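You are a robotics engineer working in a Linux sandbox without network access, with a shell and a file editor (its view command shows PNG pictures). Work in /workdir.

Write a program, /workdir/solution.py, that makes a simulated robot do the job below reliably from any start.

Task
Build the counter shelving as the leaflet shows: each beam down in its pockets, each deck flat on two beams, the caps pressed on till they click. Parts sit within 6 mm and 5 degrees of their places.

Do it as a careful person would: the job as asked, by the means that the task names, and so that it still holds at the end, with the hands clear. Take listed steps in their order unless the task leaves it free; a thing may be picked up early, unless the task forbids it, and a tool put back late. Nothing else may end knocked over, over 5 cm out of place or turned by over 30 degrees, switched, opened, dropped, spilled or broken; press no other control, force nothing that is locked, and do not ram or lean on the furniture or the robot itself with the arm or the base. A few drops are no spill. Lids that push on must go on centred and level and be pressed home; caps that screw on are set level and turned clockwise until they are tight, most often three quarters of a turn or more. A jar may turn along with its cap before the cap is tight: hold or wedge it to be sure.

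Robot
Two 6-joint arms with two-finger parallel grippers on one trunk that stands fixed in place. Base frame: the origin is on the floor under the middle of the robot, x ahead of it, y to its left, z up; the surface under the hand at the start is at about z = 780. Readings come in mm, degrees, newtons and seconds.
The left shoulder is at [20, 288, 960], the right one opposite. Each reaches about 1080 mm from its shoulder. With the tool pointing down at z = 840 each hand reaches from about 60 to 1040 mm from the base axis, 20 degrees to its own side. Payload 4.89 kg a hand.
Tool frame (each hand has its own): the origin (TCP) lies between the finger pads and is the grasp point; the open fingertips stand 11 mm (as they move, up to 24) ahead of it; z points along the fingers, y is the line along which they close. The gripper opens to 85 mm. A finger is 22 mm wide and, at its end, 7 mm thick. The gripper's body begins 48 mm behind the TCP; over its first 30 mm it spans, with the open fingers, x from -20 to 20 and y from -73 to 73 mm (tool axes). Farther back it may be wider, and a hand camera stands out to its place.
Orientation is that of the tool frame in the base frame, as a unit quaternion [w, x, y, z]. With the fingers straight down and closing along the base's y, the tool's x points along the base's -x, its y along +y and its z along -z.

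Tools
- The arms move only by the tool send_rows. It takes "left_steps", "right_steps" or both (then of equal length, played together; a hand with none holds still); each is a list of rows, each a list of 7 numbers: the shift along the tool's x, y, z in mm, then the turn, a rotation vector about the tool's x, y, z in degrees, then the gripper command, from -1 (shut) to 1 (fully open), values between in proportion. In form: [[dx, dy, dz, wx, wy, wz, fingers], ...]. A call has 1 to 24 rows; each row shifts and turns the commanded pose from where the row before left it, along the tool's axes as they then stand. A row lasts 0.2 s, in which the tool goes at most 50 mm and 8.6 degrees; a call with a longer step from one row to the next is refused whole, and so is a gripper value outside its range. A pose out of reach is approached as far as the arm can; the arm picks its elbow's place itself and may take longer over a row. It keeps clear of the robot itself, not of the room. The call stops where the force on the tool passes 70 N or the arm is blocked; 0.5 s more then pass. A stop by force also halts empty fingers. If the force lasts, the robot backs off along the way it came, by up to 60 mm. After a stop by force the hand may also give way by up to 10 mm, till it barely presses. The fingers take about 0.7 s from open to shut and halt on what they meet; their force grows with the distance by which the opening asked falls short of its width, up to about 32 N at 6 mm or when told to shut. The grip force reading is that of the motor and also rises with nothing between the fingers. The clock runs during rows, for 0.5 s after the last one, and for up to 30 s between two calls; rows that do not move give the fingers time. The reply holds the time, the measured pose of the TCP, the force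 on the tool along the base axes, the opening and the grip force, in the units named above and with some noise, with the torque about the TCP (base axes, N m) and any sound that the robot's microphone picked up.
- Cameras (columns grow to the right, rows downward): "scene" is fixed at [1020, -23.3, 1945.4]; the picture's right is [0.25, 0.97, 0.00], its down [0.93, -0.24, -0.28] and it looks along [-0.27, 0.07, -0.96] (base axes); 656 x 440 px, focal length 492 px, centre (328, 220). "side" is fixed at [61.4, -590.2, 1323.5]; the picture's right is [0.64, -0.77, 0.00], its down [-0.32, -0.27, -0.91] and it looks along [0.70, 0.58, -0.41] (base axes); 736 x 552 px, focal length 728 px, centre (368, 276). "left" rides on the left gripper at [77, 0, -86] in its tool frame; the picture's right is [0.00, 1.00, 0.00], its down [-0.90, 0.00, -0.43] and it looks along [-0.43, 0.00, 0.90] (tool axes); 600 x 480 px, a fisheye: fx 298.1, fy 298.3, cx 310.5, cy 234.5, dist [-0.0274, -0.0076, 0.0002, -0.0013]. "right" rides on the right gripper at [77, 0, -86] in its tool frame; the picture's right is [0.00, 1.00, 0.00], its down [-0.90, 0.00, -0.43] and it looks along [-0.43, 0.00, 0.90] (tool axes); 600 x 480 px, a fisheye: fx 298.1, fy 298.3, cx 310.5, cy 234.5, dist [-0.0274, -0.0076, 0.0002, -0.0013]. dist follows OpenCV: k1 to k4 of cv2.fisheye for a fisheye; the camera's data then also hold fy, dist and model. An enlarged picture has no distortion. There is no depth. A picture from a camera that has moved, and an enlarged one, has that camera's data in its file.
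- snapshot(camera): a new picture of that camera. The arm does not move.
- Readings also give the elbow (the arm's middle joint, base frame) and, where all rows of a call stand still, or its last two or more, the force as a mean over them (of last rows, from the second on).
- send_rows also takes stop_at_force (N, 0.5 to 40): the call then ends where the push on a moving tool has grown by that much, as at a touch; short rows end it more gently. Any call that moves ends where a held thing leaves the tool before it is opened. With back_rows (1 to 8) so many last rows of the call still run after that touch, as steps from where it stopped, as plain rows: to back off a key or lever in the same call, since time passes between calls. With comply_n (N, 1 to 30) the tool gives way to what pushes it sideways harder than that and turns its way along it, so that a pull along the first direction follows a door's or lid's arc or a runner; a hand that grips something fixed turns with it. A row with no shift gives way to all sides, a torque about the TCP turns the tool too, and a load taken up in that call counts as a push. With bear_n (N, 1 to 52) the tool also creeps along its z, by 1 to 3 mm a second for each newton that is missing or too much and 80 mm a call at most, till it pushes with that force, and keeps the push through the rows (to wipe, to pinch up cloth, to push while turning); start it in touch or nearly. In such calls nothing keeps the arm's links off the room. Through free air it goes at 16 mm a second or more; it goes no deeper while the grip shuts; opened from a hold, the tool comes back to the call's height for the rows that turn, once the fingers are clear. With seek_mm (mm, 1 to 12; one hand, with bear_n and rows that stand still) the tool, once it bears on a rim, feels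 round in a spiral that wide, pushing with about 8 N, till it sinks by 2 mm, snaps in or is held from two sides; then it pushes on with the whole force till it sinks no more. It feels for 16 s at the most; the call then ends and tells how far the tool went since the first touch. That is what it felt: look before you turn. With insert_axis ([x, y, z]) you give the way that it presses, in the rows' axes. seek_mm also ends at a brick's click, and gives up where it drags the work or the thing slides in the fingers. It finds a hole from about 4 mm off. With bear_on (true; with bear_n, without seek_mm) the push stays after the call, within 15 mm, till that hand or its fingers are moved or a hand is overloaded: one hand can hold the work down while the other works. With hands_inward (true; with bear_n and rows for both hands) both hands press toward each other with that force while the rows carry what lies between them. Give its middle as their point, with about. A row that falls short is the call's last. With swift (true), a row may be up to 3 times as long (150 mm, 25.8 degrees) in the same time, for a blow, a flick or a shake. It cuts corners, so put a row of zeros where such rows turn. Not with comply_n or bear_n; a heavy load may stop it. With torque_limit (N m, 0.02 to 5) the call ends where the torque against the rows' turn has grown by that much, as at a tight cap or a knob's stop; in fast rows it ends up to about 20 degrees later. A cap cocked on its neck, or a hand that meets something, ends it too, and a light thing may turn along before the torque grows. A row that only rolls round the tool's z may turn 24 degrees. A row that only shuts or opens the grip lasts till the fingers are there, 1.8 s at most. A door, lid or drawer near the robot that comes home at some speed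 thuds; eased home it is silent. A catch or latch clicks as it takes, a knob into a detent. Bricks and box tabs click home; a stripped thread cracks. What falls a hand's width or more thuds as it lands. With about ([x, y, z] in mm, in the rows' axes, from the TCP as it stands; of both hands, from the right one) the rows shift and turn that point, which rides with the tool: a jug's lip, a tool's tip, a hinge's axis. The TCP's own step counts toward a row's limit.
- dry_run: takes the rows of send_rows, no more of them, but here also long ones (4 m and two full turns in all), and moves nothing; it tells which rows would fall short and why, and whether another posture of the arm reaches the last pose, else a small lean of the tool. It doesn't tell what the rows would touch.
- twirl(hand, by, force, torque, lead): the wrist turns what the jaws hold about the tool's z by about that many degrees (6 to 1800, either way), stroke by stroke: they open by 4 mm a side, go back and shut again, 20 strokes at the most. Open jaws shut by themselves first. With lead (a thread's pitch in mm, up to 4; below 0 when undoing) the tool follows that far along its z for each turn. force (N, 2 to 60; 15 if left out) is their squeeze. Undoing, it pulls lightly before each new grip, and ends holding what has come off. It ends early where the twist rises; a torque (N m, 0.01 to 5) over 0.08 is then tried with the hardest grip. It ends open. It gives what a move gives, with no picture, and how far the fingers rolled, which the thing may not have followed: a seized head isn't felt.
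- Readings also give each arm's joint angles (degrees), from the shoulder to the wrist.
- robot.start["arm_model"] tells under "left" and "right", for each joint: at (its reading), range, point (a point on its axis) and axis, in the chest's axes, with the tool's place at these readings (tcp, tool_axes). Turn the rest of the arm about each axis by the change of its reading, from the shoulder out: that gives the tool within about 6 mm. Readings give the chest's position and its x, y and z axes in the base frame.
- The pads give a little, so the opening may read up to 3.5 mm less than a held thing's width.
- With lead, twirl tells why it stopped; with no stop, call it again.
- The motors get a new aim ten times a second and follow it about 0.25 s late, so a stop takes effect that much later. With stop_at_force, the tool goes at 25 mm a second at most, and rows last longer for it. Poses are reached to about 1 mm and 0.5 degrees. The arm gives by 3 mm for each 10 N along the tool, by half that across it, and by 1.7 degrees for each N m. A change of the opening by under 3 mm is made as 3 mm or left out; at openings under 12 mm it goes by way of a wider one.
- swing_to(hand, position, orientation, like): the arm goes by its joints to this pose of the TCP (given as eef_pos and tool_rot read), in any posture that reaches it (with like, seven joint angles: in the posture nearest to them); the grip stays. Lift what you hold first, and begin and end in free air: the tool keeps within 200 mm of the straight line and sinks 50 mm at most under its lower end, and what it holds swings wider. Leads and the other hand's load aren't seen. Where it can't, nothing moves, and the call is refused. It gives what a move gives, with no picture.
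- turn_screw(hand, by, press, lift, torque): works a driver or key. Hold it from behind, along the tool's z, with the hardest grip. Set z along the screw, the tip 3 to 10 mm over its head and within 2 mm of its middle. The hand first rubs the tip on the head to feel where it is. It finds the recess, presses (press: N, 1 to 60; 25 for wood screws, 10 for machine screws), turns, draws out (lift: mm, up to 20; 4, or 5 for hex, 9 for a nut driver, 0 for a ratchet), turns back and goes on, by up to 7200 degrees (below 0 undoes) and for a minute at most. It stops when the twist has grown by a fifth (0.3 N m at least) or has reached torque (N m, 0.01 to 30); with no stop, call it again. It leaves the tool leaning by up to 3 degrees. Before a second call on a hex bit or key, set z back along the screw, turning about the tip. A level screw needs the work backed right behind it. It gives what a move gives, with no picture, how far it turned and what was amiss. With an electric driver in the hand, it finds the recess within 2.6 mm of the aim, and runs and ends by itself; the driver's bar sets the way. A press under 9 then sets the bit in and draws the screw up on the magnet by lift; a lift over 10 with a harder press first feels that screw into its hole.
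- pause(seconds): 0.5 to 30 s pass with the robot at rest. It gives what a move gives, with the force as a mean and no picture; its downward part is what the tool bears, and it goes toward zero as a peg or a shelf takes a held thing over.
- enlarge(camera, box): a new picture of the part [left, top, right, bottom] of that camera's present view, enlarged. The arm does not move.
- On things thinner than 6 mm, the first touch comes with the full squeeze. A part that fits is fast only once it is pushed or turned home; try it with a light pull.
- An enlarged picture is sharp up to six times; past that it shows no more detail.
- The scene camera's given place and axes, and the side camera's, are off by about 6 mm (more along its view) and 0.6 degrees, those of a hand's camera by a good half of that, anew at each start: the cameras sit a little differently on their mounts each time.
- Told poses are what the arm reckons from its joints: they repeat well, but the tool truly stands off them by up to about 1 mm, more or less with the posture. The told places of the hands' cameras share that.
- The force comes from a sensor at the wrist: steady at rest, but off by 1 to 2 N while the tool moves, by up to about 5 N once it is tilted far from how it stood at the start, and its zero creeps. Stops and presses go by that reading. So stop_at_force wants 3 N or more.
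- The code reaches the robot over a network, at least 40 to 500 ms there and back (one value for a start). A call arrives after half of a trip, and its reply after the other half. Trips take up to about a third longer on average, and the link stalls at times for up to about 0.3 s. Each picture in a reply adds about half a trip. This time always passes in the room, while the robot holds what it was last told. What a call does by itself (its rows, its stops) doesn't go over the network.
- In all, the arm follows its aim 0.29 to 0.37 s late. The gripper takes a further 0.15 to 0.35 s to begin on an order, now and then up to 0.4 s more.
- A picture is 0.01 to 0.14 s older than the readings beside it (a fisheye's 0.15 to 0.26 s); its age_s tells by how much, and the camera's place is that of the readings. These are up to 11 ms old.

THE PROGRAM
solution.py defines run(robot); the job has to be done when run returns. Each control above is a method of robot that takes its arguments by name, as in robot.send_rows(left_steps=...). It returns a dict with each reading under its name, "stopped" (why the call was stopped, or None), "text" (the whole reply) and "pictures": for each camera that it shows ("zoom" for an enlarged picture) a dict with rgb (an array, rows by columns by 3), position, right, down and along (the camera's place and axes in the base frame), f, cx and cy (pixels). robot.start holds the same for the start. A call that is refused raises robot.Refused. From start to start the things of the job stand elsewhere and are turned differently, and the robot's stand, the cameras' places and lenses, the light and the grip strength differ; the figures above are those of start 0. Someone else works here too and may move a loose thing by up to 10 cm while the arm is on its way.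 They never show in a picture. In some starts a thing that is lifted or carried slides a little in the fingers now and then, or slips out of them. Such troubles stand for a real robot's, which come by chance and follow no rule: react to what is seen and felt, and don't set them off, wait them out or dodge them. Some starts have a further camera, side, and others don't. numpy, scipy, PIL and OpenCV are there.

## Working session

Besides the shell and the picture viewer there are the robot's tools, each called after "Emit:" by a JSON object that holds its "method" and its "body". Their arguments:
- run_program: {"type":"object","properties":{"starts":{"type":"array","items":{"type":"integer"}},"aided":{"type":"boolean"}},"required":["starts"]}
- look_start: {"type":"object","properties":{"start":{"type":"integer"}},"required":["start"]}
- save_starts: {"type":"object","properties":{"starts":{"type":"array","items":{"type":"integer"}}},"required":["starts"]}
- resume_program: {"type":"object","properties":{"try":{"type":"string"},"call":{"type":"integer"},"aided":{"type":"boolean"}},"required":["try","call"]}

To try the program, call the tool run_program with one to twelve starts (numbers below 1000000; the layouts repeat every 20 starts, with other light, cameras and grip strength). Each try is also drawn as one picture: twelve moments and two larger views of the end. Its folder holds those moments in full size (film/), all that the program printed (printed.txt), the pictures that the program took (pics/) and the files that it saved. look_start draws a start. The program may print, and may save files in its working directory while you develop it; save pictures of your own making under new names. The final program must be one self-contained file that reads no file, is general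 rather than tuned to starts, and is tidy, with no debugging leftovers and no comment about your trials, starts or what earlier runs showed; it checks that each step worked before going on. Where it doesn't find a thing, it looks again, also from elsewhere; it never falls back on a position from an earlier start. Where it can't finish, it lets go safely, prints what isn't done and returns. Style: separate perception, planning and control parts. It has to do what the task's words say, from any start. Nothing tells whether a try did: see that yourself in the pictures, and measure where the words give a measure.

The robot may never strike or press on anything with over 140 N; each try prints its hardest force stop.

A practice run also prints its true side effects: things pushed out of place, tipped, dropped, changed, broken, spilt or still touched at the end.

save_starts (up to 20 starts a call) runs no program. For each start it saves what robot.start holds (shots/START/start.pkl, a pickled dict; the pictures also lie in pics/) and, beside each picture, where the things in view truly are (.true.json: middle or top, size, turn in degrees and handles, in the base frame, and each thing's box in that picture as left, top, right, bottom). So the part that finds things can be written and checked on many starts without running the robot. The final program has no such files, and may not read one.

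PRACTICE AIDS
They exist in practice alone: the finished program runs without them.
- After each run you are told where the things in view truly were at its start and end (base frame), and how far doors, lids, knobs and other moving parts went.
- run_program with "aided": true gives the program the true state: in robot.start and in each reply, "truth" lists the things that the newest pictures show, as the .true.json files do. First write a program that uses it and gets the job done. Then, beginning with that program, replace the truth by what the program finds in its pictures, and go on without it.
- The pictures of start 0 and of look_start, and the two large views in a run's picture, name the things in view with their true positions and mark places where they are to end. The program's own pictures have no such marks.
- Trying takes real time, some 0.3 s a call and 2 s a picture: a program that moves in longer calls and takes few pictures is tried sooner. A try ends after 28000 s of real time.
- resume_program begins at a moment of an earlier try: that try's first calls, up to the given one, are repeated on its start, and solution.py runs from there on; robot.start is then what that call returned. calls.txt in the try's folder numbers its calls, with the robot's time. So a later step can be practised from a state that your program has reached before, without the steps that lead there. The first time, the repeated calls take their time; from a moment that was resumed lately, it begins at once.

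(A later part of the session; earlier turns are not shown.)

```bash
cd /workdir; cat src/d_camera.py src/e_fit.py; cat tmp/w12.py tmp/replay.py tmp/dev.py tmp/build.sh
```

```text
# ---------------------------------------------------------------- perception: pictures

class Camera:
    """A camera's lens, and the correction to its told place."""

    def __init__(self, picture):
        self.f = np.array([picture["f"], picture.get("fy", picture["f"])])
        self.centre = np.array([picture["cx"], picture["cy"]])
        self.dist = picture["dist"] if picture.get("model") == "fisheye" else None
        self.size = np.array(picture["rgb"].shape[1::-1])
        self.correction = np.eye(4)
        self.table_tone = None

    def pixels(self, points):
        """Where points in the camera's frame fall in its plain picture."""
        if self.dist is None:
            return self.centre + self.f * points[:, :2] / np.maximum(points[:, 2:], 1e-3)
        off = np.maximum(np.linalg.norm(points[:, :2], axis=1), 1e-9)
        angle = np.minimum(np.arctan2(off, points[:, 2]), 1.2)
        bent = angle * (1 + sum(k * angle ** (2 * i + 2) for i, k in enumerate(self.dist)))
        return self.centre + self.f * points[:, :2] * (bent / off)[:, None]

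    def crop(self, points, least=100):
        """The box to enlarge so as to show these points, or None if they are out of view."""
        uv = self.pixels(points)
        uv = uv[(np.linalg.norm(uv - self.centre, axis=1) < 260) & (uv[:, 1] < 410)]
        if len(uv) < 0.2 * len(points):
            return None
        low, high = np.clip(uv.min(0) - 6, 0, self.size), np.clip(uv.max(0) + 6, 0, self.size)
        half = np.maximum(high - low, least) / 2
        middle = np.clip((low + high) / 2, half, self.size - half)
        return [int(v) for v in (*(middle - half), *(middle + half))]


def camera_pose(picture):
    axes = np.column_stack([picture["right"], picture["down"], picture["along"]])
    return pose(picture["position"], Rotation.from_matrix(axes).as_matrix())


class View:
    """An enlarged (pinhole) picture, with the parts of the robot that stood in its way."""

    def __init__(self, picture, camera, blockers=(), opening=None):
        self.rgb, self.camera, self.blockers, self.opening = picture["rgb"], camera, list(blockers), opening
        self.f, self.centre = picture["f"], np.array([picture["cx"], picture["cy"]]) - 0.5
        self.told, self.registration = camera_pose(picture), np.eye(4)
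        self.size = np.array(self.rgb.shape[1::-1])
        self.layers = {}

    @property
    def T(self):
        return self.registration @ self.told @ self.camera.correction

    @property
    def eye(self):
        return self.T[:3, 3]

    def blurred(self, blur):
        if blur not in self.layers:
            self.layers[blur] = cv2.GaussianBlur(self.rgb.astype(np.float32), (0, 0), blur) + 10
        return self.layers[blur]

    def project(self, points):
        """Pixels and depths of points in the base frame."""
        local = apply(inv(self.T), points)
        depth = np.maximum(local[..., 2], 1e-3)
        return self.centre + self.f * local[..., :2] / depth[..., None], depth

    def contains(self, uv, border=3):
        return np.all((uv >= border) & (uv < self.size - border), axis=-1)

    def local_rays(self, uv):
        rays = np.column_stack([(np.asarray(uv) - self.centre) / self.f, np.ones(len(uv))])
        return rays / np.linalg.norm(rays, axis=1, keepdims=True)

    def rays(self, uv):
        return self.local_rays(uv) @ self.T[:3, :3].T

    def on_level(self, uv, z):
        rays = self.rays(uv)
        return self.eye + rays * ((z - self.eye[2]) / np.minimum(rays[:, 2:], -1e-3))

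    def depths(self, things, coarse=4):
        """Depth at which each pixel meets one of the things."""
        grid = np.stack(np.meshgrid(*(np.arange(coarse / 2, n, coarse) for n in self.size)), -1)
        rays = np.dstack([(grid - self.centre) / self.f, np.ones(grid.shape[:2])]) @ self.T[:3, :3].T
        solids = Solids(things)
        depths = np.minimum([solids.entry(self.eye, row) for row in rays], 1e5).astype(np.float32)
        depths = cv2.erode(depths, np.ones((2, 2), np.uint8))
        return cv2.resize(depths, tuple(self.size), interpolation=cv2.INTER_NEAREST)

    def covered(self, things):
        """Mask of the pixels that show these things."""
        mask = np.zeros(self.rgb.shape[:2], np.uint8)
        for thing in things:
            for solid in thing.shape.solids:
                corners = apply(thing.T, solid)
                corners = (corners[:, None] + np.linspace(0, 0.5, 4)[:, None, None, None]
                           * (corners[None] - corners[:, None])).reshape(-1, 3)
                uv, depth = self.project(corners)
                if (depth > 12).sum() > 3:
                    hull = cv2.convexHull(np.clip(uv[depth > 12], -5000, 5000).round().astype(np.int32))
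                    cv2.fillConvexPoly(mask, hull, 1)
        return mask


def sample(image, uv):
    """Image values at sub-pixel places, in an array of any shape."""
    flat = np.asarray(uv, np.float32).reshape(-1, 2)
    padded = np.vstack([flat, np.zeros((-len(flat) % 512, 2), np.float32)]).reshape(-1, 512, 2)
    values = cv2.remap(image, padded, None, cv2.INTER_LINEAR, borderMode=cv2.BORDER_REPLICATE)
    return values.reshape(-1, *image.shape[2:])[:len(flat)].reshape(*uv.shape[:-1], *image.shape[2:])


# ---------------------------------------------------------------- perception: fitting shapes to edges

class Sighting:
    """The edge points of a thing that one view should show, matched to the edges in its picture."""

    def __init__(self, view, thing, hiders):
        self.view = view
        edges, R = thing.shape.edges, thing.T[:3, :3]
        points = apply(thing.T, edges[:, :3])
        uv, depth = view.project(points)
        sight = (view.eye - points) @ R
        sight /= np.linalg.norm(sight, axis=1, keepdims=True)
        one, two = (sight * edges[:, 6:9]).sum(1), (sight * edges[:, 9:12]).sum(1)
        shown = np.where(edges[:, 18] > 0, one * two < 0, np.minimum(one, two) > np.where(one == two, 0.25, 0)) & view.contains(uv, 4) & (depth > 25)
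        shown &= (edges[:, 19] == 0) | (edges[:, 19] * one * view.f / depth > 3)
        shown &= np.abs((sight * edges[:, 3:6]).sum(1)) < 0.96
        shown[shown] = ~hiders.hide(view.eye, points[shown])
        self.edges = edges[shown]

    def match(self, T, reach):
        """Looks up to reach (mm) across each edge. Sets the offsets (mm), their weights and their gradients."""
        view, edges, R = self.view, self.edges, T[:3, :3]
        self.points = apply(T, edges[:, :3])
        uv, depth = view.project(self.points)
        along = view.project(self.points + edges[:, 3:6] @ R.T)[0] - uv
        outward = view.project(self.points + edges[:, 12:15] @ R.T)[0] - uv
        along /= np.maximum(np.linalg.norm(along, axis=1, keepdims=True), 1e-9)
        normal = along[:, ::-1] * (1, -1)
        normal *= np.where((normal * outward).sum(1) < 0, -1, 1)[:, None]
        self.pixel = float(np.median(depth)) / view.f
        span = max(reach / self.pixel, 2.0)
        step = max(span / 10, 0.7)
        offsets = np.arange(-math.ceil(span / step) - 2, math.ceil(span / step) + 3) * step
        places = uv[:, None] + offsets[:, None] * normal[:, None]
        image = view.blurred(0.7 if step < 1.2 else 1.5)
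        sideways = along[:, None] * min(1.2 / self.pixel, 4.0)
        profile = sum(sample(image, places + k * sideways) for k in (-1, 0, 1))
        profile = np.log(profile) if span > 5 else profile / profile.mean(1, keepdims=True)
        change = profile[:, :-2] - profile[:, 2:]
        contrast = edges[:, None, 15:18]
        response = np.where(contrast.any(2), (change * contrast).sum(2), np.abs(change).mean(2))
        peak = (response[:, 1:-1] >= response[:, :-2]) & (response[:, 1:-1] > response[:, 2:])
        strength = np.maximum(response[:, 1:-1], 0) * peak
        strength = strength ** 2 / (strength ** 2 + 0.06 ** 2) * strength ** 0.3
        best = np.argmax(strength * (1 - 0.5 * (offsets[2:-2] / offsets[-1]) ** 2), axis=1)
        rows = np.arange(len(best))
        before, top, after = (response[rows, best + k] for k in range(3))
        fraction = np.clip(0.5 * (before - after) / np.minimum(before - 2 * top + after, -1e-9), -0.5, 0.5)
        self.weight = peak[rows, best] * np.maximum(top, 0) ** 2 / (top ** 2 + 0.06 ** 2)
        self.offset = (offsets[best + 2] + fraction * step) * depth / view.f
        slope = -((uv - view.centre) * normal).sum(1, keepdims=True) / view.f
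        self.gradient = np.hstack([normal, slope]) @ view.T[:3, :3].T

    def jacobian(self, centre):
        """Change of the offsets with a shift (mm) of the thing and a turn (degrees) about the centre."""
        return np.hstack([self.gradient, np.cross(self.points - centre, self.gradient) * (math.pi / 180)])


def sightings_of(thing, views, others):
    points = apply(thing.T, thing.shape.edges[::3, :3])
    found = [Sighting(view, thing, Solids([thing, *others, *view.blockers])) for view in views
             if view.contains(view.project(points)[0]).any()]
    return [s for s in found if len(s.edges) >= 4]


def shown_edges(thing, views, others):
    return sum(len(s.edges) for s in sightings_of(thing, views, others))


FREE = np.array([30.0, 30.0, 30.0, 20.0, 20.0, 20.0])


def fit(thing, views, others=(), reaches=(6, 3, 1.5, 1), slack=FREE):
    """Moves a thing till its edges lie on those in the views.

    slack tells how far it may shift (mm) along and turn (degrees) about its own axes. The result's
    score is the share of its visible edge points that were found; its support is their number."""
    T, sightings = thing.T, []
    for stage, reach in enumerate(reaches):
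        if stage % 2 == 0:
            sightings = sightings_of(Thing(thing.shape, T), views, others)
        if not sightings:
            return Thing(thing.shape, thing.T, 0.0)
        for s in sightings:
            s.match(T, reach)
        J = np.vstack([s.jacobian(T[:3, 3]) for s in sightings])
        J = np.hstack([J[:, :3] @ T[:3, :3], J[:, 3:] @ T[:3, :3]])
        offset, weight = (np.concatenate([getattr(s, name) for s in sightings]) for name in ("offset", "weight"))
        noise = np.concatenate([np.full(len(s.offset), math.hypot(0.25, 0.6 * s.pixel)) for s in sightings])
        back = inv(T) @ thing.T
        pull, step = np.r_[back[:3, 3], turn_of(back[:3, :3])] / slack ** 2, np.zeros(6)
        for scale in np.geomspace(max(reach, 1.0), max(reach / 4, 0.4), 5):
            w = weight / (1 + ((offset - J @ step) / np.maximum(scale, noise)) ** 2) ** 2 / (3 * noise) ** 2
            step = np.linalg.solve((J.T * w) @ J + np.diag(slack ** -2.0), (J.T * w) @ offset + pull)
        T = T @ pose(step[:3], rot_vec(step[3:]))
    found = weight * np.exp(-0.5 * ((offset - J @ step) / (1.8 * noise)) ** 2)
    return Thing(thing.shape, T, float(found.sum() / (len(found) + 3)), float(found.sum()))


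def slid(thing, views, others, axis, shifts):
    """The shift along one of its axes at which most of a thing's cross edges are met, and their number."""
    counts = np.zeros(len(shifts))
    for s in sightings_of(thing, views, others):
        edges = s.edges[np.abs(s.edges[:, 3:6] @ axis) < 0.8]
        if len(edges):
            s.edges = np.tile(edges, (len(shifts), 1))
            s.edges[:, :3] += np.repeat(shifts, len(edges))[:, None] * axis
            s.match(thing.T, 2.0)
            counts += (s.weight * np.exp(-0.5 * (s.offset / 1.5) ** 2)).reshape(len(shifts), -1).sum(1) - 0.3 * len(edges)
    return counts.max(), Thing(thing.shape, thing.T @ pose(shifts[counts.argmax()] * axis))


def best_fit(guesses, views, others=(), reaches=(6, 3, 1.5, 1), slack=FREE):
    return max((fit(guess, views, others, reaches, slack) for guess in guesses), key=lambda thing: thing.score)


# ---------------------------------------------------------------- perception: camera calibration

def ray_gaps(eye_a, rays_a, eye_b, rays_b):
    """How far two rays pass each other, and their lengths to that place."""
    across, base = np.cross(rays_a, rays_b), eye_b - eye_a
    square = np.maximum((across ** 2).sum(1), 1e-9)
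    lengths = [(np.cross(base, rays) * across).sum(1) / square for rays in (rays_b, rays_a)]
    return (base * across).sum(1) / np.sqrt(square), *lengths


def feature_pairs(views):
    """Pixels that show the same spot in two views."""
    sift, matcher, features, pairs = cv2.SIFT_create(1200, contrastThreshold=0.015), cv2.BFMatcher(), [], []
    for view in views:
        clear = 1 - cv2.dilate(view.covered(view.blockers), np.ones((15, 15), np.uint8))
        points, marks = sift.detectAndCompute(cv2.cvtColor(view.rgb, cv2.COLOR_RGB2GRAY), clear)
        features.append((np.array([p.pt for p in points]) - 0.25, marks))
    for (a, (uv_a, marks_a)), (b, (uv_b, marks_b)) in itertools.combinations(zip(views, features), 2):
        if min(len(uv_a), len(uv_b)) < 10 or np.linalg.norm(a.eye - b.eye) < 60:
            continue
        good = [(m.queryIdx, m.trainIdx) for m, n in matcher.knnMatch(marks_a, marks_b, k=2) if m.distance < 0.75 * n.distance]
        if len(good) >= 8:
            at_a, at_b = uv_a[[i for i, _ in good]], uv_b[[j for _, j in good]]
            miss, *lengths = ray_gaps(a.eye, a.rays(at_a), b.eye, b.rays(at_b))
            keep = np.flatnonzero((np.abs(miss) < 20) & (np.min(lengths, 0) > 120) & (np.max(lengths, 0) < 800))
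            keep = keep[::1 + len(keep) // 60]
            if len(keep) >= 6:
                pairs.append((a, at_a[keep], b, at_b[keep]))
    return pairs


def finger_offset(views):
    """Where the TCP lies in the frame of the camera that took these views, all with the hand wide open."""
    steady = copy.copy(views[0])
    steady.rgb, steady.told = np.mean([view.rgb for view in views], 0), CAMERA_MOUNT
    steady.layers, steady.blockers = {}, []
    shape = finger_shape()
    guesses = [Thing(shape, pose(shift)) for shift in itertools.product((-5, 0, 5), (-4, 0, 4), (-6, 0, 6))]
    fingers = best_fit(guesses, [steady], reaches=(4, 3, 2, 1, 0.6), slack=np.array([8, 8, 8, 0.02, 0.02, 0.02]))
    if fingers.score < 0.5:
        raise Trouble("a hand's camera doesn't show its fingers")
    return apply(inv(steady.T), fingers.at - 7 * Z)


def calibrate(views):
    """Corrects the cameras' told places, so that the views agree with each other and with the fingers."""
    cameras = list(dict.fromkeys(view.camera for view in views))
    seen = [finger_offset([view for view in views if view.camera is camera]) for camera in cameras]
    told, pairs = apply(inv(CAMERA_MOUNT), -7 * Z), feature_pairs(views)

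    def misses(turns):
        for camera, turn, offset in zip(cameras, turns.reshape(-1, 3), seen):
            camera.correction = pose(told - rot_vec(turn) @ offset, rot_vec(turn))
        terms = [turns * 1.5]
        for a, at_a, b, at_b in pairs:
            miss, length_a, length_b = ray_gaps(a.eye, a.rays(at_a), b.eye, b.rays(at_b))
            terms.append(miss * 900 / np.clip(length_a + length_b, 500, 2000))
        return np.concatenate(terms)

    turns = np.full(3 * len(cameras), 1e-3)
    for scale in (3.0, 1.0, 0.6):
        turns = optimize.least_squares(misses, turns, loss="cauchy", f_scale=scale, max_nfev=20).x
    misses(turns)
from replay import *
sc,cams=state('030_start107',470); ims=[]
for v in views_of('030_start107',cams,[194,221,222]):
    b=cv2.GaussianBlur(v.rgb.astype(np.float32),(0,0),2.5)+1.5; t=tone_of(b)-v.camera.table_tone
    print(v.camera.table_tone,v.eye.round(),v.f)
    g=(255*(v.rgb[...,::-1]/120.).clip(0,1)**.6).astype(np.uint8)
    c=cv2.applyColorMap((255*ramp(t[...,2]-t[...,1],-.2,.8)).astype(np.uint8),cv2.COLORMAP_JET)
    m=cv2.cvtColor((255*colour_map(v,'post')).astype(np.uint8),cv2.COLOR_GRAY2BGR)
    ims.append(np.hstack([cv2.resize(x,(600,600)) for x in(g,c,m)]))
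cv2.imwrite('m1.png',cv2.resize(np.vstack(ims),None,fx=.8,fy=.8))
from plan0 import *
import lib
def state(run,call):
    cs=sorted(int(f.split('_c')[-1][:-4]) for f in glob.glob(f'/workdir/runs/{run}/state_c*.pkl'))
    c=max(x for x in cs if x<=call)
    f=f'/workdir/runs/{run}/state_c{c}.pkl'
    sc=restore(None,f)
    d=f'/workdir/runs/{run}/pics/000_'
    if not os.path.exists(d+'left.json'): d=sorted(glob.glob('/workdir/runs/*_'+run.split('_')[1]+'/pics/000_left.json'))[-1][:-9]
    cams={n:Camera(pic(d+n+'.png')) for n in('right','left')}
    for n,(c,t) in pickle.load(open(f,'rb'))['cams'].items():
        if n in cams: cams[n].correction,cams[n].table_tone=c,t
    return sc,cams
def views_of(run,cams,ns):
    fs=sorted(glob.glob(f'/workdir/runs/{run}/pics/*_zoom.png'),key=lambda f:int(os.path.basename(f).split('_')[0]))
    out=[]
    for n in ns:
        name,opening,Ts,ws,*more=pickle.load(open(f'/workdir/runs/{run}/v{n:03d}.pkl','rb'))
        v=View(pic(fs[n-1]),cams[name],[Thing(hand_shape(max(round(w),0)),T) for T,w in zip(Ts,ws)],opening); v.more=more[0] if more else None
        out.append(v)
    return out
def scene_at(run,call,view):
    sc=state(run,call)[0]; d=view.more
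    th=[t and Thing(SHAPES[t[0]],t[1]) for t in d['things']]
    s=Scene(*th[:3]); s.loose=th[3:]; s.clutter=sc.clutter
    s.built={Slot(SHAPES[k],i,j,l):Thing(SHAPES[k],T) for (k,i,j,l),T in d['built']}
    return s,[Thing(SHAPES[k],T) for k,T in d['held']]


import pickle, os, time
LOG = []
def _fmt(v):
    if isinstance(v, np.ndarray) and v.ndim == 0: v = float(v)
    if isinstance(v, np.ndarray) and v.shape == (4, 4): return _fmt(np.r_[v[:3, 3], turn_of(v[:3, :3])])
    if isinstance(v, (np.ndarray, list, tuple)): return '[' + ' '.join(_fmt(x) for x in v) + ']'
    if isinstance(v, (float, np.floating)): return f'{v:.2f}' if abs(v) < 10 else f'{v:.1f}'
    return str(v)
RIG = []
def log(*a):
    with open('log.txt', 'a') as f:
        f.write((f'c{RIG[0].ncall} p{RIG[0].npic} t{RIG[0].reply["time_s"]:.0f} ' if RIG else '') + ' '.join(_fmt(x) for x in a) + '\n')
_init, _call, _pic = Rig.__init__, Rig.call, Rig.picture
def _i(s, robot):
    s.ncall = s.npic = 0
    _init(s, robot); RIG[:] = [s]
def _c(s, control, **k):
    s.ncall += 1; r = _call(s, control, **k)
    extra = [l[:130] for l in r['text'].split('\n') if not l.startswith(('time_s', 'left', 'right', 'chest')) and 'as much as was asked' not in l]
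    if extra: log('   reply', extra, [k for k in r if not k.startswith(('time_s', 'left', 'right', 'chest', 'stopped', 'text', 'pictures'))])
    return r
def _p(s, name, crop):
    s.ncall += 1; s.npic += 1; v = _pic(s, name, crop)
    pickle.dump((name, v.opening, [b.T for b in v.blockers], [a.width for a in s.arms.values()], JOB and JOB[0].scene and brief(JOB[0])), open(f'v{s.npic:03d}.pkl', 'wb'))
    return v
JOB = []
def brief(job):
    sc = job.scene
    return {'things': [t and (t.shape.kind, t.T) for t in [sc.tray, sc.stand, sc.base] + sc.loose], 'built': [((s.shape.kind, s.i, s.j, s.level), t.T) for s, t in sc.built.items()],
            'held': [(a.load.shape.kind, a.held().T) for a in job.arms if a.load]}
_jinit = Job.__init__
def _j(s, rig): _jinit(s, rig); JOB[:] = [s]
Job.__init__ = _j
Rig.__init__, Rig.call, Rig.picture = _i, _c, _p
SHAPES = {s.kind: s for s in (POST, BEAM, DECK, CAP, BASE, TRAY, STAND)}
def dump(rig, scene, name='state.pkl', clutter=False):
    pickle.dump({'cams': {n: (c.correction, c.table_tone) for n, c in rig.cameras.items()},
                 'things': [t and (t.shape.kind, t.T) for t in [scene.tray, scene.stand, scene.base] + scene.loose],
                 'built': [((s.shape.kind, s.i, s.j, s.level), t.T) for s, t in scene.built.items()],
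                 'clutter': scene.clutter.distance.astype(np.float16) if clutter else None}, open(name, 'wb'))
def restore(rig, name, first=None):
    d = pickle.load(open(name, 'rb'))
    for n, (c, t) in d['cams'].items():
        if rig and n in rig.cameras: rig.cameras[n].correction, rig.cameras[n].table_tone = c, t
    th = [t and Thing(SHAPES[t[0]], t[1]) for t in d['things']]
    sc = Scene(*th[:3]); sc.loose = th[3:]
    for t in sc.loose:
        if t.shape is BEAM and t.T[2, 2] < -0.7: pass
    sc.clutter = Clutter.__new__(Clutter)
    sc.clutter.distance = (pickle.load(open(first, 'rb')) if first else d)['clutter'].astype(np.float32); sc.clutter.taken = sc.clutter.distance < 0; sc.clutter.leave_out(sc.things())
    sc.built = {Slot(SHAPES[k], i, j, l): Thing(SHAPES[k], T) for (k, i, j, l), T in d['built']}
    for t in sc.things(): t.T = pose(t.at, Rotation.from_matrix(t.T[:3, :3]).as_matrix())
    return sc
def resumed(robot, name):
    import json
    first = pickle.load(open('/workdir/shots/0/start.pkl', 'rb')); d = '/workdir/runs/' + name + '/pics/000_'; d = d if os.path.exists(d + 'left.json') else sorted(__import__('glob').glob('/workdir/runs/*_' + name.split('_')[1] + '/pics/000_left.json'))[-1][:-9]
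    st = dict(robot.pause(seconds=0.5)); st['arm_model'] = robot.start.get('arm_model', first['arm_model'])
    st['pictures'] = {n: dict(json.load(open(d + n + '.json')), rgb=cv2.imread(d + n + '.png')) for n in ('left', 'right', 'scene')}
    robot.start = st
    return Rig(robot)
def checkpoint(job):
    if not job.scene or any(a.load for a in job.arms): return
    n = len(job.scene.built); dump(job.rig, job.scene, f'state_c{job.rig.ncall}.pkl', True); log('CHECKPOINT built', n, 'real', round(time.time() - T0), 'cpu', round(time.process_time()), 'MB', __import__('resource').getrusage(0).ru_maxrss // 1024)
T0 = time.time()
def resume_job(robot, name, call):
    job = Job(resumed(robot, name)); job.lookout.scene = restore(job.rig, f'/workdir/runs/{name}/state_c{call}.pkl'); job.rig.ncall = call + 1; return job
#!/bin/bash
# usage: build.sh extra.py ...   (concatenates src + extras into solution.py)
cd /workdir; cat src/*.py "$@" > solution.py; python3 -m py_compile solution.py
```

```bash
cd /workdir; cat src/h_plans.py
```

```text
# ---------------------------------------------------------------- planning: the scene and the places of the parts

TABLE = Shape("table", [block((BENCH_EDGE, 900), (-1300, 1300), (-400, -MAT_THICKNESS))])
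TRUNK = Shape("trunk", [block((-200, 150), (-600, 600), (0, 830))])
ACROSS = rot(Z, 90)
LONGEST_LEVER = 70.0
COUNTS = {POST: 4, BEAM: 6, DECK: 3, CAP: 4}


class Scene:
    """What is known of the bench: the fixtures, the loose parts and the parts already built in."""

    def __init__(self, tray, stand, base):
        self.tray, self.stand, self.base = tray, stand, base
        self.table = Thing(TABLE, pose((*tray.at[:2], TABLE_Z + MAT_THICKNESS), tray.T[:3, :3]))
        self.loose, self.built, self.clutter = [], {}, None
        self.failures, self.unclicked, self.drag_goals = [], [], {}

    def things(self, *without):
        every = [self.tray, self.stand, self.base, *self.loose, *self.built.values()]
        return [thing for thing in every if thing and not any(thing is other for other in without)]

    def solids(self, *without):
        return Solids([self.table, Thing(TRUNK, np.eye(4)), *self.things(*without)], self.clutter)

    def open_slots(self, *shapes):
        """The empty slots of the leaflet's first unfinished step, or of the first that takes one of these shapes."""
        steps = ([slot for slot in step if slot not in self.built and slot.shape in (shapes or COUNTS)] for step in leaflet())
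        return next(filter(None, steps), [])

    def failure_cost(self, T):
        """Grows with each time that the hand has failed near this pose."""
        return sum(25 for distance, angle in (gap(T, F) for F in self.failures) if distance < 18 and angle < 22)

    def level_under(self, points):
        """Height of the mat or the table under points, or None if they aren't all well within one of them."""
        around = padded(points, 6) * (1, 1, 0) + (TABLE_Z + 4) * Z
        on_mat = Solids.distances(Thing(MATS, self.table.T).planes(), around).min(1) <= 0
        if apply(inv(self.table.T), around)[:, 0].min() < BENCH_EDGE + 20 or on_mat.any() != on_mat.all():
            return None
        return TABLE_Z + MAT_THICKNESS * on_mat.all()

    def floats(self, part, *without):
        """Whether nothing that is known would bear a part in this pose."""
        return self.solids(*without).clearance(part.spheres() - (0, 0, 4, 0), 1) > -0.5

    def shelving(self):
        return [self.base, *self.built.values()]

    def move_shelving(self, T):
        change = T @ inv(self.base.T)
        for thing in self.shelving():
            thing.T = change @ thing.T

    def posts_of(self, slot):
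        """The standing posts that carry what goes into a slot, by their own slots."""
        return {other: post for other, post in self.built.items() if other.shape is POST and slot.shape is not POST
                and slot.i in (0, other.i) and slot.j in (0, other.j)}

    def seat(self, slot):
        """The pose of a slot, with the lean that its posts have."""
        local, posts = slot.local, self.posts_of(slot)
        if posts:
            up = (slot.local[2, 3] - POST_LENGTH / 2) * Z
            leans = np.array([apply(inv(self.base.T) @ post.T, up) - apply(other.local, up) for other, post in posts.items()])
            skew = 0.0 if slot.j else -np.mean(leans[:, 0] * [other.j for other in posts]) / SOCKET_Y
            local = pose(local[:3, 3] + leans.mean(0), rot(Z, math.degrees(skew)) @ local[:3, :3])
        return self.base.T @ local


class Slot:
    """The place of one part in the shelving. i tells front (-1) or rear (1), j right (-1) or left (1)."""

    def __init__(self, shape, i=0, j=0, level=0):
        self.shape, self.i, self.j, self.level = shape, i, j, level
        floor = POCKET_FLOOR + level * LEVEL_PITCH
        height = {POST: POST_LENGTH / 2, BEAM: floor + BEAM_HEIGHT / 2, DECK: floor + BEAM_HEIGHT,
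                  CAP: POST_LENGTH + CAP_ROOF - CAP_HEIGHT / 2}[shape]
        self.local = pose((i * SOCKET_X, j * SOCKET_Y, height), ACROSS)

    def __eq__(self, other):
        return str(self) == str(other)

    def __hash__(self):
        return hash(str(self))

    def __str__(self):
        words = [("front", "", "rear")[self.i + 1], ("right", "", "left")[self.j + 1], self.shape.kind]
        return " ".join(word for word in words if word) + (f" of level {self.level + 1}" if self.shape in (BEAM, DECK) else "")

    def routes(self):
        """Ways in, as shifts from the seat in the base plate's axes: from free air, over a hover, to the seat."""
        top = POST_LENGTH + 35 - self.local[2, 3]
        if self.shape is POST:
            return [[75 * Z, 41 * Z, 0 * Z]]
        if self.shape is DECK:
            return [[top * Z, 16 * Z, 0 * Z]]
        if self.shape is CAP:
            return [[65 * Z, 24 * Z, 0 * Z]]
        inward, over = -self.i * X, 26 * Z
        return [[36 * inward + max(top, 50) * Z, 36 * inward + over, 15 * inward + over, over, 0 * Z],
                [-70 * inward + over, -15 * inward + over, over, 0 * Z]]


def leaflet():
    """The steps in the leaflet's order; the slots of one step may be filled in any order."""
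    corners = [(1, 1), (1, -1), (-1, 1), (-1, -1)]
    steps = [[Slot(POST, i, j) for i, j in corners]]
    for level in range(3):
        steps += [[Slot(BEAM, i, 0, level) for i in (1, -1)], [Slot(DECK, 0, 0, level)]]
    return steps + [[Slot(CAP, i, j) for i, j in corners]]


# ---------------------------------------------------------------- planning: grasps

class Grasp:
    """A tool pose in a part's frame. A skew grasp turns the part as the fingers shut, to end as held."""

    def __init__(self, T, width, cost, spot, held=None, opening=None):
        self.T, self.width, self.cost, self.spot = T, width, cost, spot
        self.held = inv(T) if held is None else held
        self.opening = opening or width + 16

    def firm(self, part):
        """Whether the fingers can hold the part against its weight without letting it swing."""
        return part.shape is not POST or np.linalg.norm(part.T[:2, :3] @ self.spot) < LONGEST_LEVER

    def skewed(self, axis, degrees):
        about = pose(self.spot) @ pose(rotation=rot(axis, degrees)) @ pose(-self.spot)
        opening = self.opening + 24 * math.tan(math.radians(abs(degrees)))
        return Grasp(about @ self.T, self.width, self.cost + 10 + abs(degrees), self.spot, self.held, opening)


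def held_grasp(arm):
    """The grasp that a hand has on its load, as last seen."""
    return Grasp(inv(arm.load.T), round(arm.width + 1), 0.0, None)


def pinches(closing, width, approaches, spots, bites, tilts, cost=0.0):
    """Grasps whose pads reach a bite (mm) beyond a spot, for each tilt in the plane of the pads."""
    for approach, spot, bite, tilt, roll in itertools.product(approaches, spots, bites, tilts, (1, -1)):
        z = rot(closing, tilt) @ approach
        tip = spot + (bite - 11 * abs(math.sin(math.radians(tilt)))) * approach
        yield Grasp(pose(tip - fingertip(width) * z, axes_zy(z, roll * closing)), width,
                    cost + 0.6 * (max(bites) - bite) + 0.15 * min(np.linalg.norm(spot), 80) + 0.03 * abs(tilt), spot)


def both(*values):
    return sorted({sign * value for value in values for sign in (1, -1)})


@functools.lru_cache(None)
def grasps_of(shape):
    if shape is POST:
        spots, tilts = [z * Z for z in (-116, -100, -84, -28, -19, -10, 47, 56, 65, 117)], both(0, 15, 30, 42, 54)
        grasps = [*pinches(X, 20, (Y, -Y), spots, (5, 10), tilts),
                  *pinches(Y, 14, (X, -X), spots + [z * Z for z in (-55, 0, 20, 95)], (3, 9), tilts),
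                  *pinches(Y, 14, [-Z], [125 * Z], [30], both(0, 15, 30, 45))]
    elif shape is BEAM:
        spots = [x * X for x in both(0, 12, 24, 45, 70)]
        grasps = [*pinches(Y, 8, [-Z], spots, (1, 7), both(0, 12, 24, 40)),
                  *pinches(Y, 8, [Z], spots, (1, 7), both(0, 24)),
                  *pinches(Z, 22, (Y, -Y), spots, (2.5, 7), both(0, 12, 24), 10)]
    elif shape is DECK:
        grasps = [*pinches(X, 5, [-Z], [(0, y, 17) for y in both(0, 12, 24)], [9], both(0, 10, 20, 32, 45))]
    else:
        tilts = both(0, 15, 30, 45)
        grasps = [*pinches(Y, 20, (Z, -Z), [0 * Z], [5], tilts), *pinches(Y, 20, (X, -X), [0 * Z], (3, 9), tilts),
                  *pinches(X, 26, (Z, -Z), [0 * Z], [5], tilts, 2), *pinches(X, 26, (Y, -Y), [0 * Z], [6], tilts, 2),
                  *pinches(Z, 18, (X, -X, Y, -Y), [0 * Z], [6], tilts, 8)]
    own = Solids([Thing(shape, np.eye(4))])
    return [g for g in grasps if own.clearance(moved(g.T, hand_spheres(g.width + 4))) > 1.2]


@functools.lru_cache(None)
def skew_grasps_of(shape):
    if shape is not POST:
        return []
    skews = [g.skewed(axis, degrees) for g in grasps_of(shape) for degrees in both(15) if abs(g.spot[2]) < LONGEST_LEVER
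             for axis in (Z, np.cross(Z, g.T[:3, 1]))]
    own = Solids([Thing(shape, np.eye(4))])
    return [g for g in skews if own.clearance(moved(g.T, hand_spheres(round(g.opening)))) > 2.5]


SIGHTS = {POST: [(0, 0, -132)], BEAM: [(s * 98, 0, -14) for s in (-1, 1)],
          DECK: [(s * 84, t * 40, -8) for s in (-1, 1) for t in (-1, 1)], CAP: [(0, 0, -22)]}


@functools.lru_cache(None)
def sight_cost(shape, grasp):
    """Nothing if the hand's camera sees where the held part meets its seat."""
    points = apply(grasp.held, SIGHTS[shape])
    local = apply(inv(CAMERA_MOUNT), points)
    off = np.degrees(np.arctan2(np.linalg.norm(local[:, :2] * (0.8, 1), axis=1), local[:, 2]))
    off[Solids([Thing(hand_shape(grasp.width), np.eye(4))]).hide(CAMERA_MOUNT[:3, 3], points)] = 90
    return float(np.clip(2 * (off.min() - 36), 0, 20))


class Pick:
    """A way to take a part: the arm, the grasp, the fingers' opening, and the tool's ways to it and out with it."""

    def __init__(self, arm, part, grasp, opening, cost):
        self.arm, self.part, self.grasp, self.opening, self.cost = arm, part, grasp, opening, cost
        self.back = self.lifts = None

    @property
    def T(self):
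        return self.part.T @ self.grasp.T


class Placing:
    """A way to put a held part down: the part's poses along the route, and the slot if it has one."""

    def __init__(self, poses, cost, slot=None):
        self.poses, self.cost, self.slot = poses, cost, slot


def comfort_cost(q, kinematics):
    """Grows as a posture nears a joint's end, the stretched elbow or the wrist's dead point."""
    margin = np.minimum(q - kinematics.LOW, kinematics.HIGH - q)
    margin[4] = min(margin[4], q[4] - 14)
    return float(np.maximum(12 - margin, 0).sum())


def room_cost(room):
    return 1.5 * max(7 - room, 0) + 4 * max(2.5 - room, 0) if room > 0.5 else math.inf


RESTING = {POST: [(rot(X, s * 90), 7.0) for s in (1, -1)] + [(rot(Y, s * 90), 22.0) for s in (1, -1)],
           BEAM: [(np.eye(3), 11.0)] + [(rot(X, s * 90), 4.0) for s in (1, -1)], DECK: [(np.eye(3), DECK_CLEAT)],
           CAP: [(np.eye(3), 9.0)] + [(rot(axis, s * 90), height) for axis, height in ((X, 10.0), (Y, 13.0)) for s in (1, -1)]}


class Planner:
    """Chooses grasps and routes for one part among the other things of the scene."""

    def __init__(self, scene, part, arms):
        self.scene, self.part, self.arms, self.slots = scene, part, arms, scene.open_slots(part.shape)
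        self.solids, self.fixed = scene.solids(part), scene.solids(part, *scene.loose)
        self.near = Solids([t for t in scene.things(part) if t is not scene.tray] + [Thing(FITTINGS, scene.tray.T)], scene.clutter)
        self.floor = Solids([scene.table, Thing(MATS, scene.tray.T)])
        self.insertions = {}

    def supposing(self, T):
        """The same planner, were the part to lie at another pose."""
        other = copy.copy(self)
        other.part = Thing(self.part.shape, T)
        return other

    def space(self, arm, opening, load=None):
        return Space(arm.kinematics, self.solids, arm.parked_other, opening, load)

    def hand(self, opening):
        return hand_spheres(round(opening))

    def hand_room(self, T, opening):
        """The hand's clearance, where a finger's width over the table is as good as plenty."""
        hand = moved(T, self.hand(opening))
        low = self.floor.clearance(hand, 10)
        return min(self.near.clearance(hand, 10), 10 if low > 1 else low - 1)

    def reachable(self, grasps):
        """Yields a pick for each grasp that an arm can reach and shut."""
        for grasp in grasps:
            T = self.part.T @ grasp.T
            if T[2, 2] > 0.1 or T[2, 3] - 100 * T[2, 2] < TABLE_Z + 40 or not grasp.firm(self.part):
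                continue
            postures = [(arm, arm.kinematics.posture(T)) for arm in self.arms]
            postures = [(arm, q) for arm, q in postures if q is not None]
            shut = self.hand_room(T, grasp.width) if postures else -1
            if shut > 0.5:
                cost, opening = min((room_cost(min(shut, self.hand_room(T, grasp.opening - less))) + 1.5 * less, grasp.opening - less)
                                    for less in (0, 8))
                cost += grasp.cost + 8 * max(0.6 + T[2, 2], 0) + self.scene.failure_cost(T)
                yield from (Pick(arm, self.part, grasp, opening, cost + comfort_cost(q, arm.kinematics)) for arm, q in postures if cost < 1e3)

    def picks(self, grasps):
        return sorted(self.reachable(grasps), key=lambda pick: pick.cost)

    def complete(self, pick):
        """Finds the way to the grasp and the way out with the part. Tells whether there are such."""
        if pick.lifts is None:
            space, T = self.space(pick.arm, pick.opening), pick.T
            within = np.eye(3) - np.outer(T[:3, 1], T[:3, 1])
            ways = [unit(within @ side - T[:3, 2]) for side in (0 * Z, Z, 0.6 * T[:3, 0], -0.6 * T[:3, 0])]
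            backs = (far * way for far in (70, 35) for way in ways)
            pick.back = next((back for back in backs if self.passable(space, [T, shifted(T, back)], pick.opening, 0.5)), None)
            pick.lifts = [] if pick.back is None else self.way_out(pick, self.solids)
            if pick.back is not None and not pick.lifts:
                pick.lifts, pick.cost = self.way_out(pick, self.fixed), pick.cost + 40
        return bool(pick.lifts)

    def passable(self, space, poses, opening, need):
        """Whether the arm can follow straight lines through tool poses with that much room for the hand."""
        for A, B in zip(poses, poses[1:]):
            postures = space.line(A, B, 12.0)
            if postures is None or min(space.arm_room(q) for q in postures[::3] + postures[-1:]) < 3:
                return False
            if any(self.hand_room(blend(A, B, t), opening) < need for t in np.linspace(0, 1, len(postures))):
                return False
        return True

    def way_out(self, pick, obstacles):
        """Tool poses that bring the part from where it lies, past the obstacles, into free air."""
        T, grasp = pick.T, pick.grasp
        load = Thing(self.part.shape, grasp.held)
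        space, body = self.space(pick.arm, grasp.width, load), moved(T, load.spheres())
        need, clutter = min(obstacles.clearance(body), 0) - 1.0, self.scene.clutter
        berth = np.minimum(clutter.gaps(body), 12) - 4
        if need < -9:
            return []

        @functools.lru_cache(None)
        def clear(a, b):
            shifts = np.linspace((*a, 0), (*b, 0), 2 + int(math.dist(a, b) / 8))[:0:-1]
            return all(obstacles.clearance(body + shift, 5) > need and (clutter.gaps(body + shift) > berth).all() for shift in shifts)

        home = unit((pick.arm.shoulder - T[:3, 3]) * (1, 1, 0))
        along = (T @ grasp.held)[:3, :3] @ LENGTHS.get(self.part.shape, X)
        along = along * np.sign(along @ (T[:3, 3] - (T @ grasp.held)[:3, 3] - 100 * T[:3, 2]))
        routes = [[60 * Z], [15 * Z, 60 * Z + 25 * home], [10 * Z, 50 * Z + 60 * home]]
        for far in (30, 70, 120, 180, 250):
            for way in (along, home, -Y, Y, unit(home - Y), unit(home + Y)):
                routes += [[up * Z, up * Z + far * way, 60 * Z + far * way + 20 * home] for up in (4, 18, 45)]
        for route in routes:
            poses, corners = [shifted(T, shift) for shift in route], [(0, 0, 0), *map(tuple, route)]
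            if all(map(clear, corners, corners[1:])) and space.load_room(poses[-1], 10) > 8 \
                    and self.passable(space, [T, *poses], grasp.width, 0.3):
                pick.cost += 0.04 * np.linalg.norm(route[-1])
                return poses
        return []

    def placing(self, arm, grasp, poses, cost, slot=None):
        """The placing through these poses of the part, if hand and arm have room for it; else None."""
        tools, opening = [P @ inv(grasp.held) for P in poses], grasp.width + 12
        space = self.space(arm, opening)
        q = space.posture(tools[-1])
        room = -1 if q is None else self.hand_room(tools[-1], opening)
        if room < 1 or not self.passable(space, tools, grasp.width, 2.0 if slot else 0.5):
            return None
        if not self.passable(space, [tools[-1], tools[-1] @ pose(-30 * Z)], opening, 1):
            return None
        return Placing(poses, cost + room_cost(room) + comfort_cost(q, arm.kinematics) + self.scene.failure_cost(tools[-1]), slot)

    def insertion(self, arm, grasp):
        """The best way to build the part in with this grasp, or None."""
        if (arm, grasp) not in self.insertions:
            found = []
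            for rank, slot in enumerate(self.slots):
                seat = self.scene.seat(slot)
                for symmetry, route in itertools.product(slot.shape.symmetries, slot.routes()):
                    poses = [shifted(seat, self.scene.base.T[:3, :3] @ shift) @ symmetry for shift in route]
                    found.append(self.placing(arm, grasp, poses, 7 * rank + sight_cost(slot.shape, grasp), slot))
            self.insertions[arm, grasp] = min(filter(None, found), key=lambda placing: placing.cost, default=None)
        return self.insertions[arm, grasp]

    def direct(self, grasps, limit=np.inf):
        """The best pick whose grasp also builds the part in, with the cost of both, or None."""
        best = None
        for pick in self.picks(grasps):
            if pick.cost + sight_cost(self.part.shape, pick.grasp) < limit:
                placing = self.insertion(pick.arm, pick.grasp)
                if placing and pick.cost + placing.cost < limit and self.complete(pick) and pick.cost + placing.cost < limit:
                    best, limit = pick, pick.cost + placing.cost
        return best and (limit, best)

    def free_places(self):
        """The poses in which the part can rest elsewhere: first those with much room around, the nearest first."""
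        shape, shelving, found = self.part.shape, Solids(self.scene.shelving()), []
        middle = self.scene.tray.at[1]
        for spot in sheet((560, 940), (middle - 700, middle + 700), 45):
            if self.near.clearance(np.array([[*spot[:2], TABLE_Z + 16, 6.0]])) < 8:
                continue
            for (R, height), yaw in itertools.product(RESTING[shape], range(0, 360, 30)):
                T = pose(spot + height * Z, rot(Z, yaw) @ R)
                level = self.scene.level_under(apply(T, shape.solids[0]))
                if level:
                    body = moved(shifted(T, level * Z), shape.spheres[::3])
                    room = min(self.near.clearance(body, 26), shelving.clearance(body, 78) / 3)
                    if room > 9:
                        found.append((np.linalg.norm((spot - self.part.at)[:2]) - 25 * room + 15 * height, shifted(T, level * Z)))
        return [T for _, T in sorted(found, key=lambda place: place[0])]

    def put_downs(self, arm, grasp, drop=0.0):
        """Yields ways to lay the part down with this grasp."""
        placings = (self.placing(arm, grasp, [shifted(T, 45 * Z), shifted(T, drop * Z)], 0.0) for T in self.free_places)
        return (placing for placing in placings if placing and placing.cost < 15)

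    def staging(self, arm, grasp):
        """The put-down after which the part is best taken again to be built in, or None."""
        best, lowest = None, np.inf
        for count, placing in enumerate(itertools.islice(self.put_downs(arm, grasp), 0, 200, 5)):
            plan = self.supposing(placing.poses[-1]).direct(grasps_of(self.part.shape), min(lowest, 70))
            cost = plan[0] if plan else 100 - 20 * placing.poses[-1][2, 2]
            if cost < lowest:
                best, lowest = placing, cost
            if lowest < 25 + 2 * count:
                break
        return best or next(self.put_downs(arm, grasp, 6.0), None)

    def removal(self, grasps):
        """The best pick after which the part can be laid down elsewhere, with its cost, or None."""
        picks = (pick for pick in self.picks(grasps)[:50] if any(self.put_downs(pick.arm, pick.grasp)) and self.complete(pick))
        return min(((pick.cost, pick) for pick in itertools.islice(picks, 5)), key=lambda option: option[0], default=None)
```

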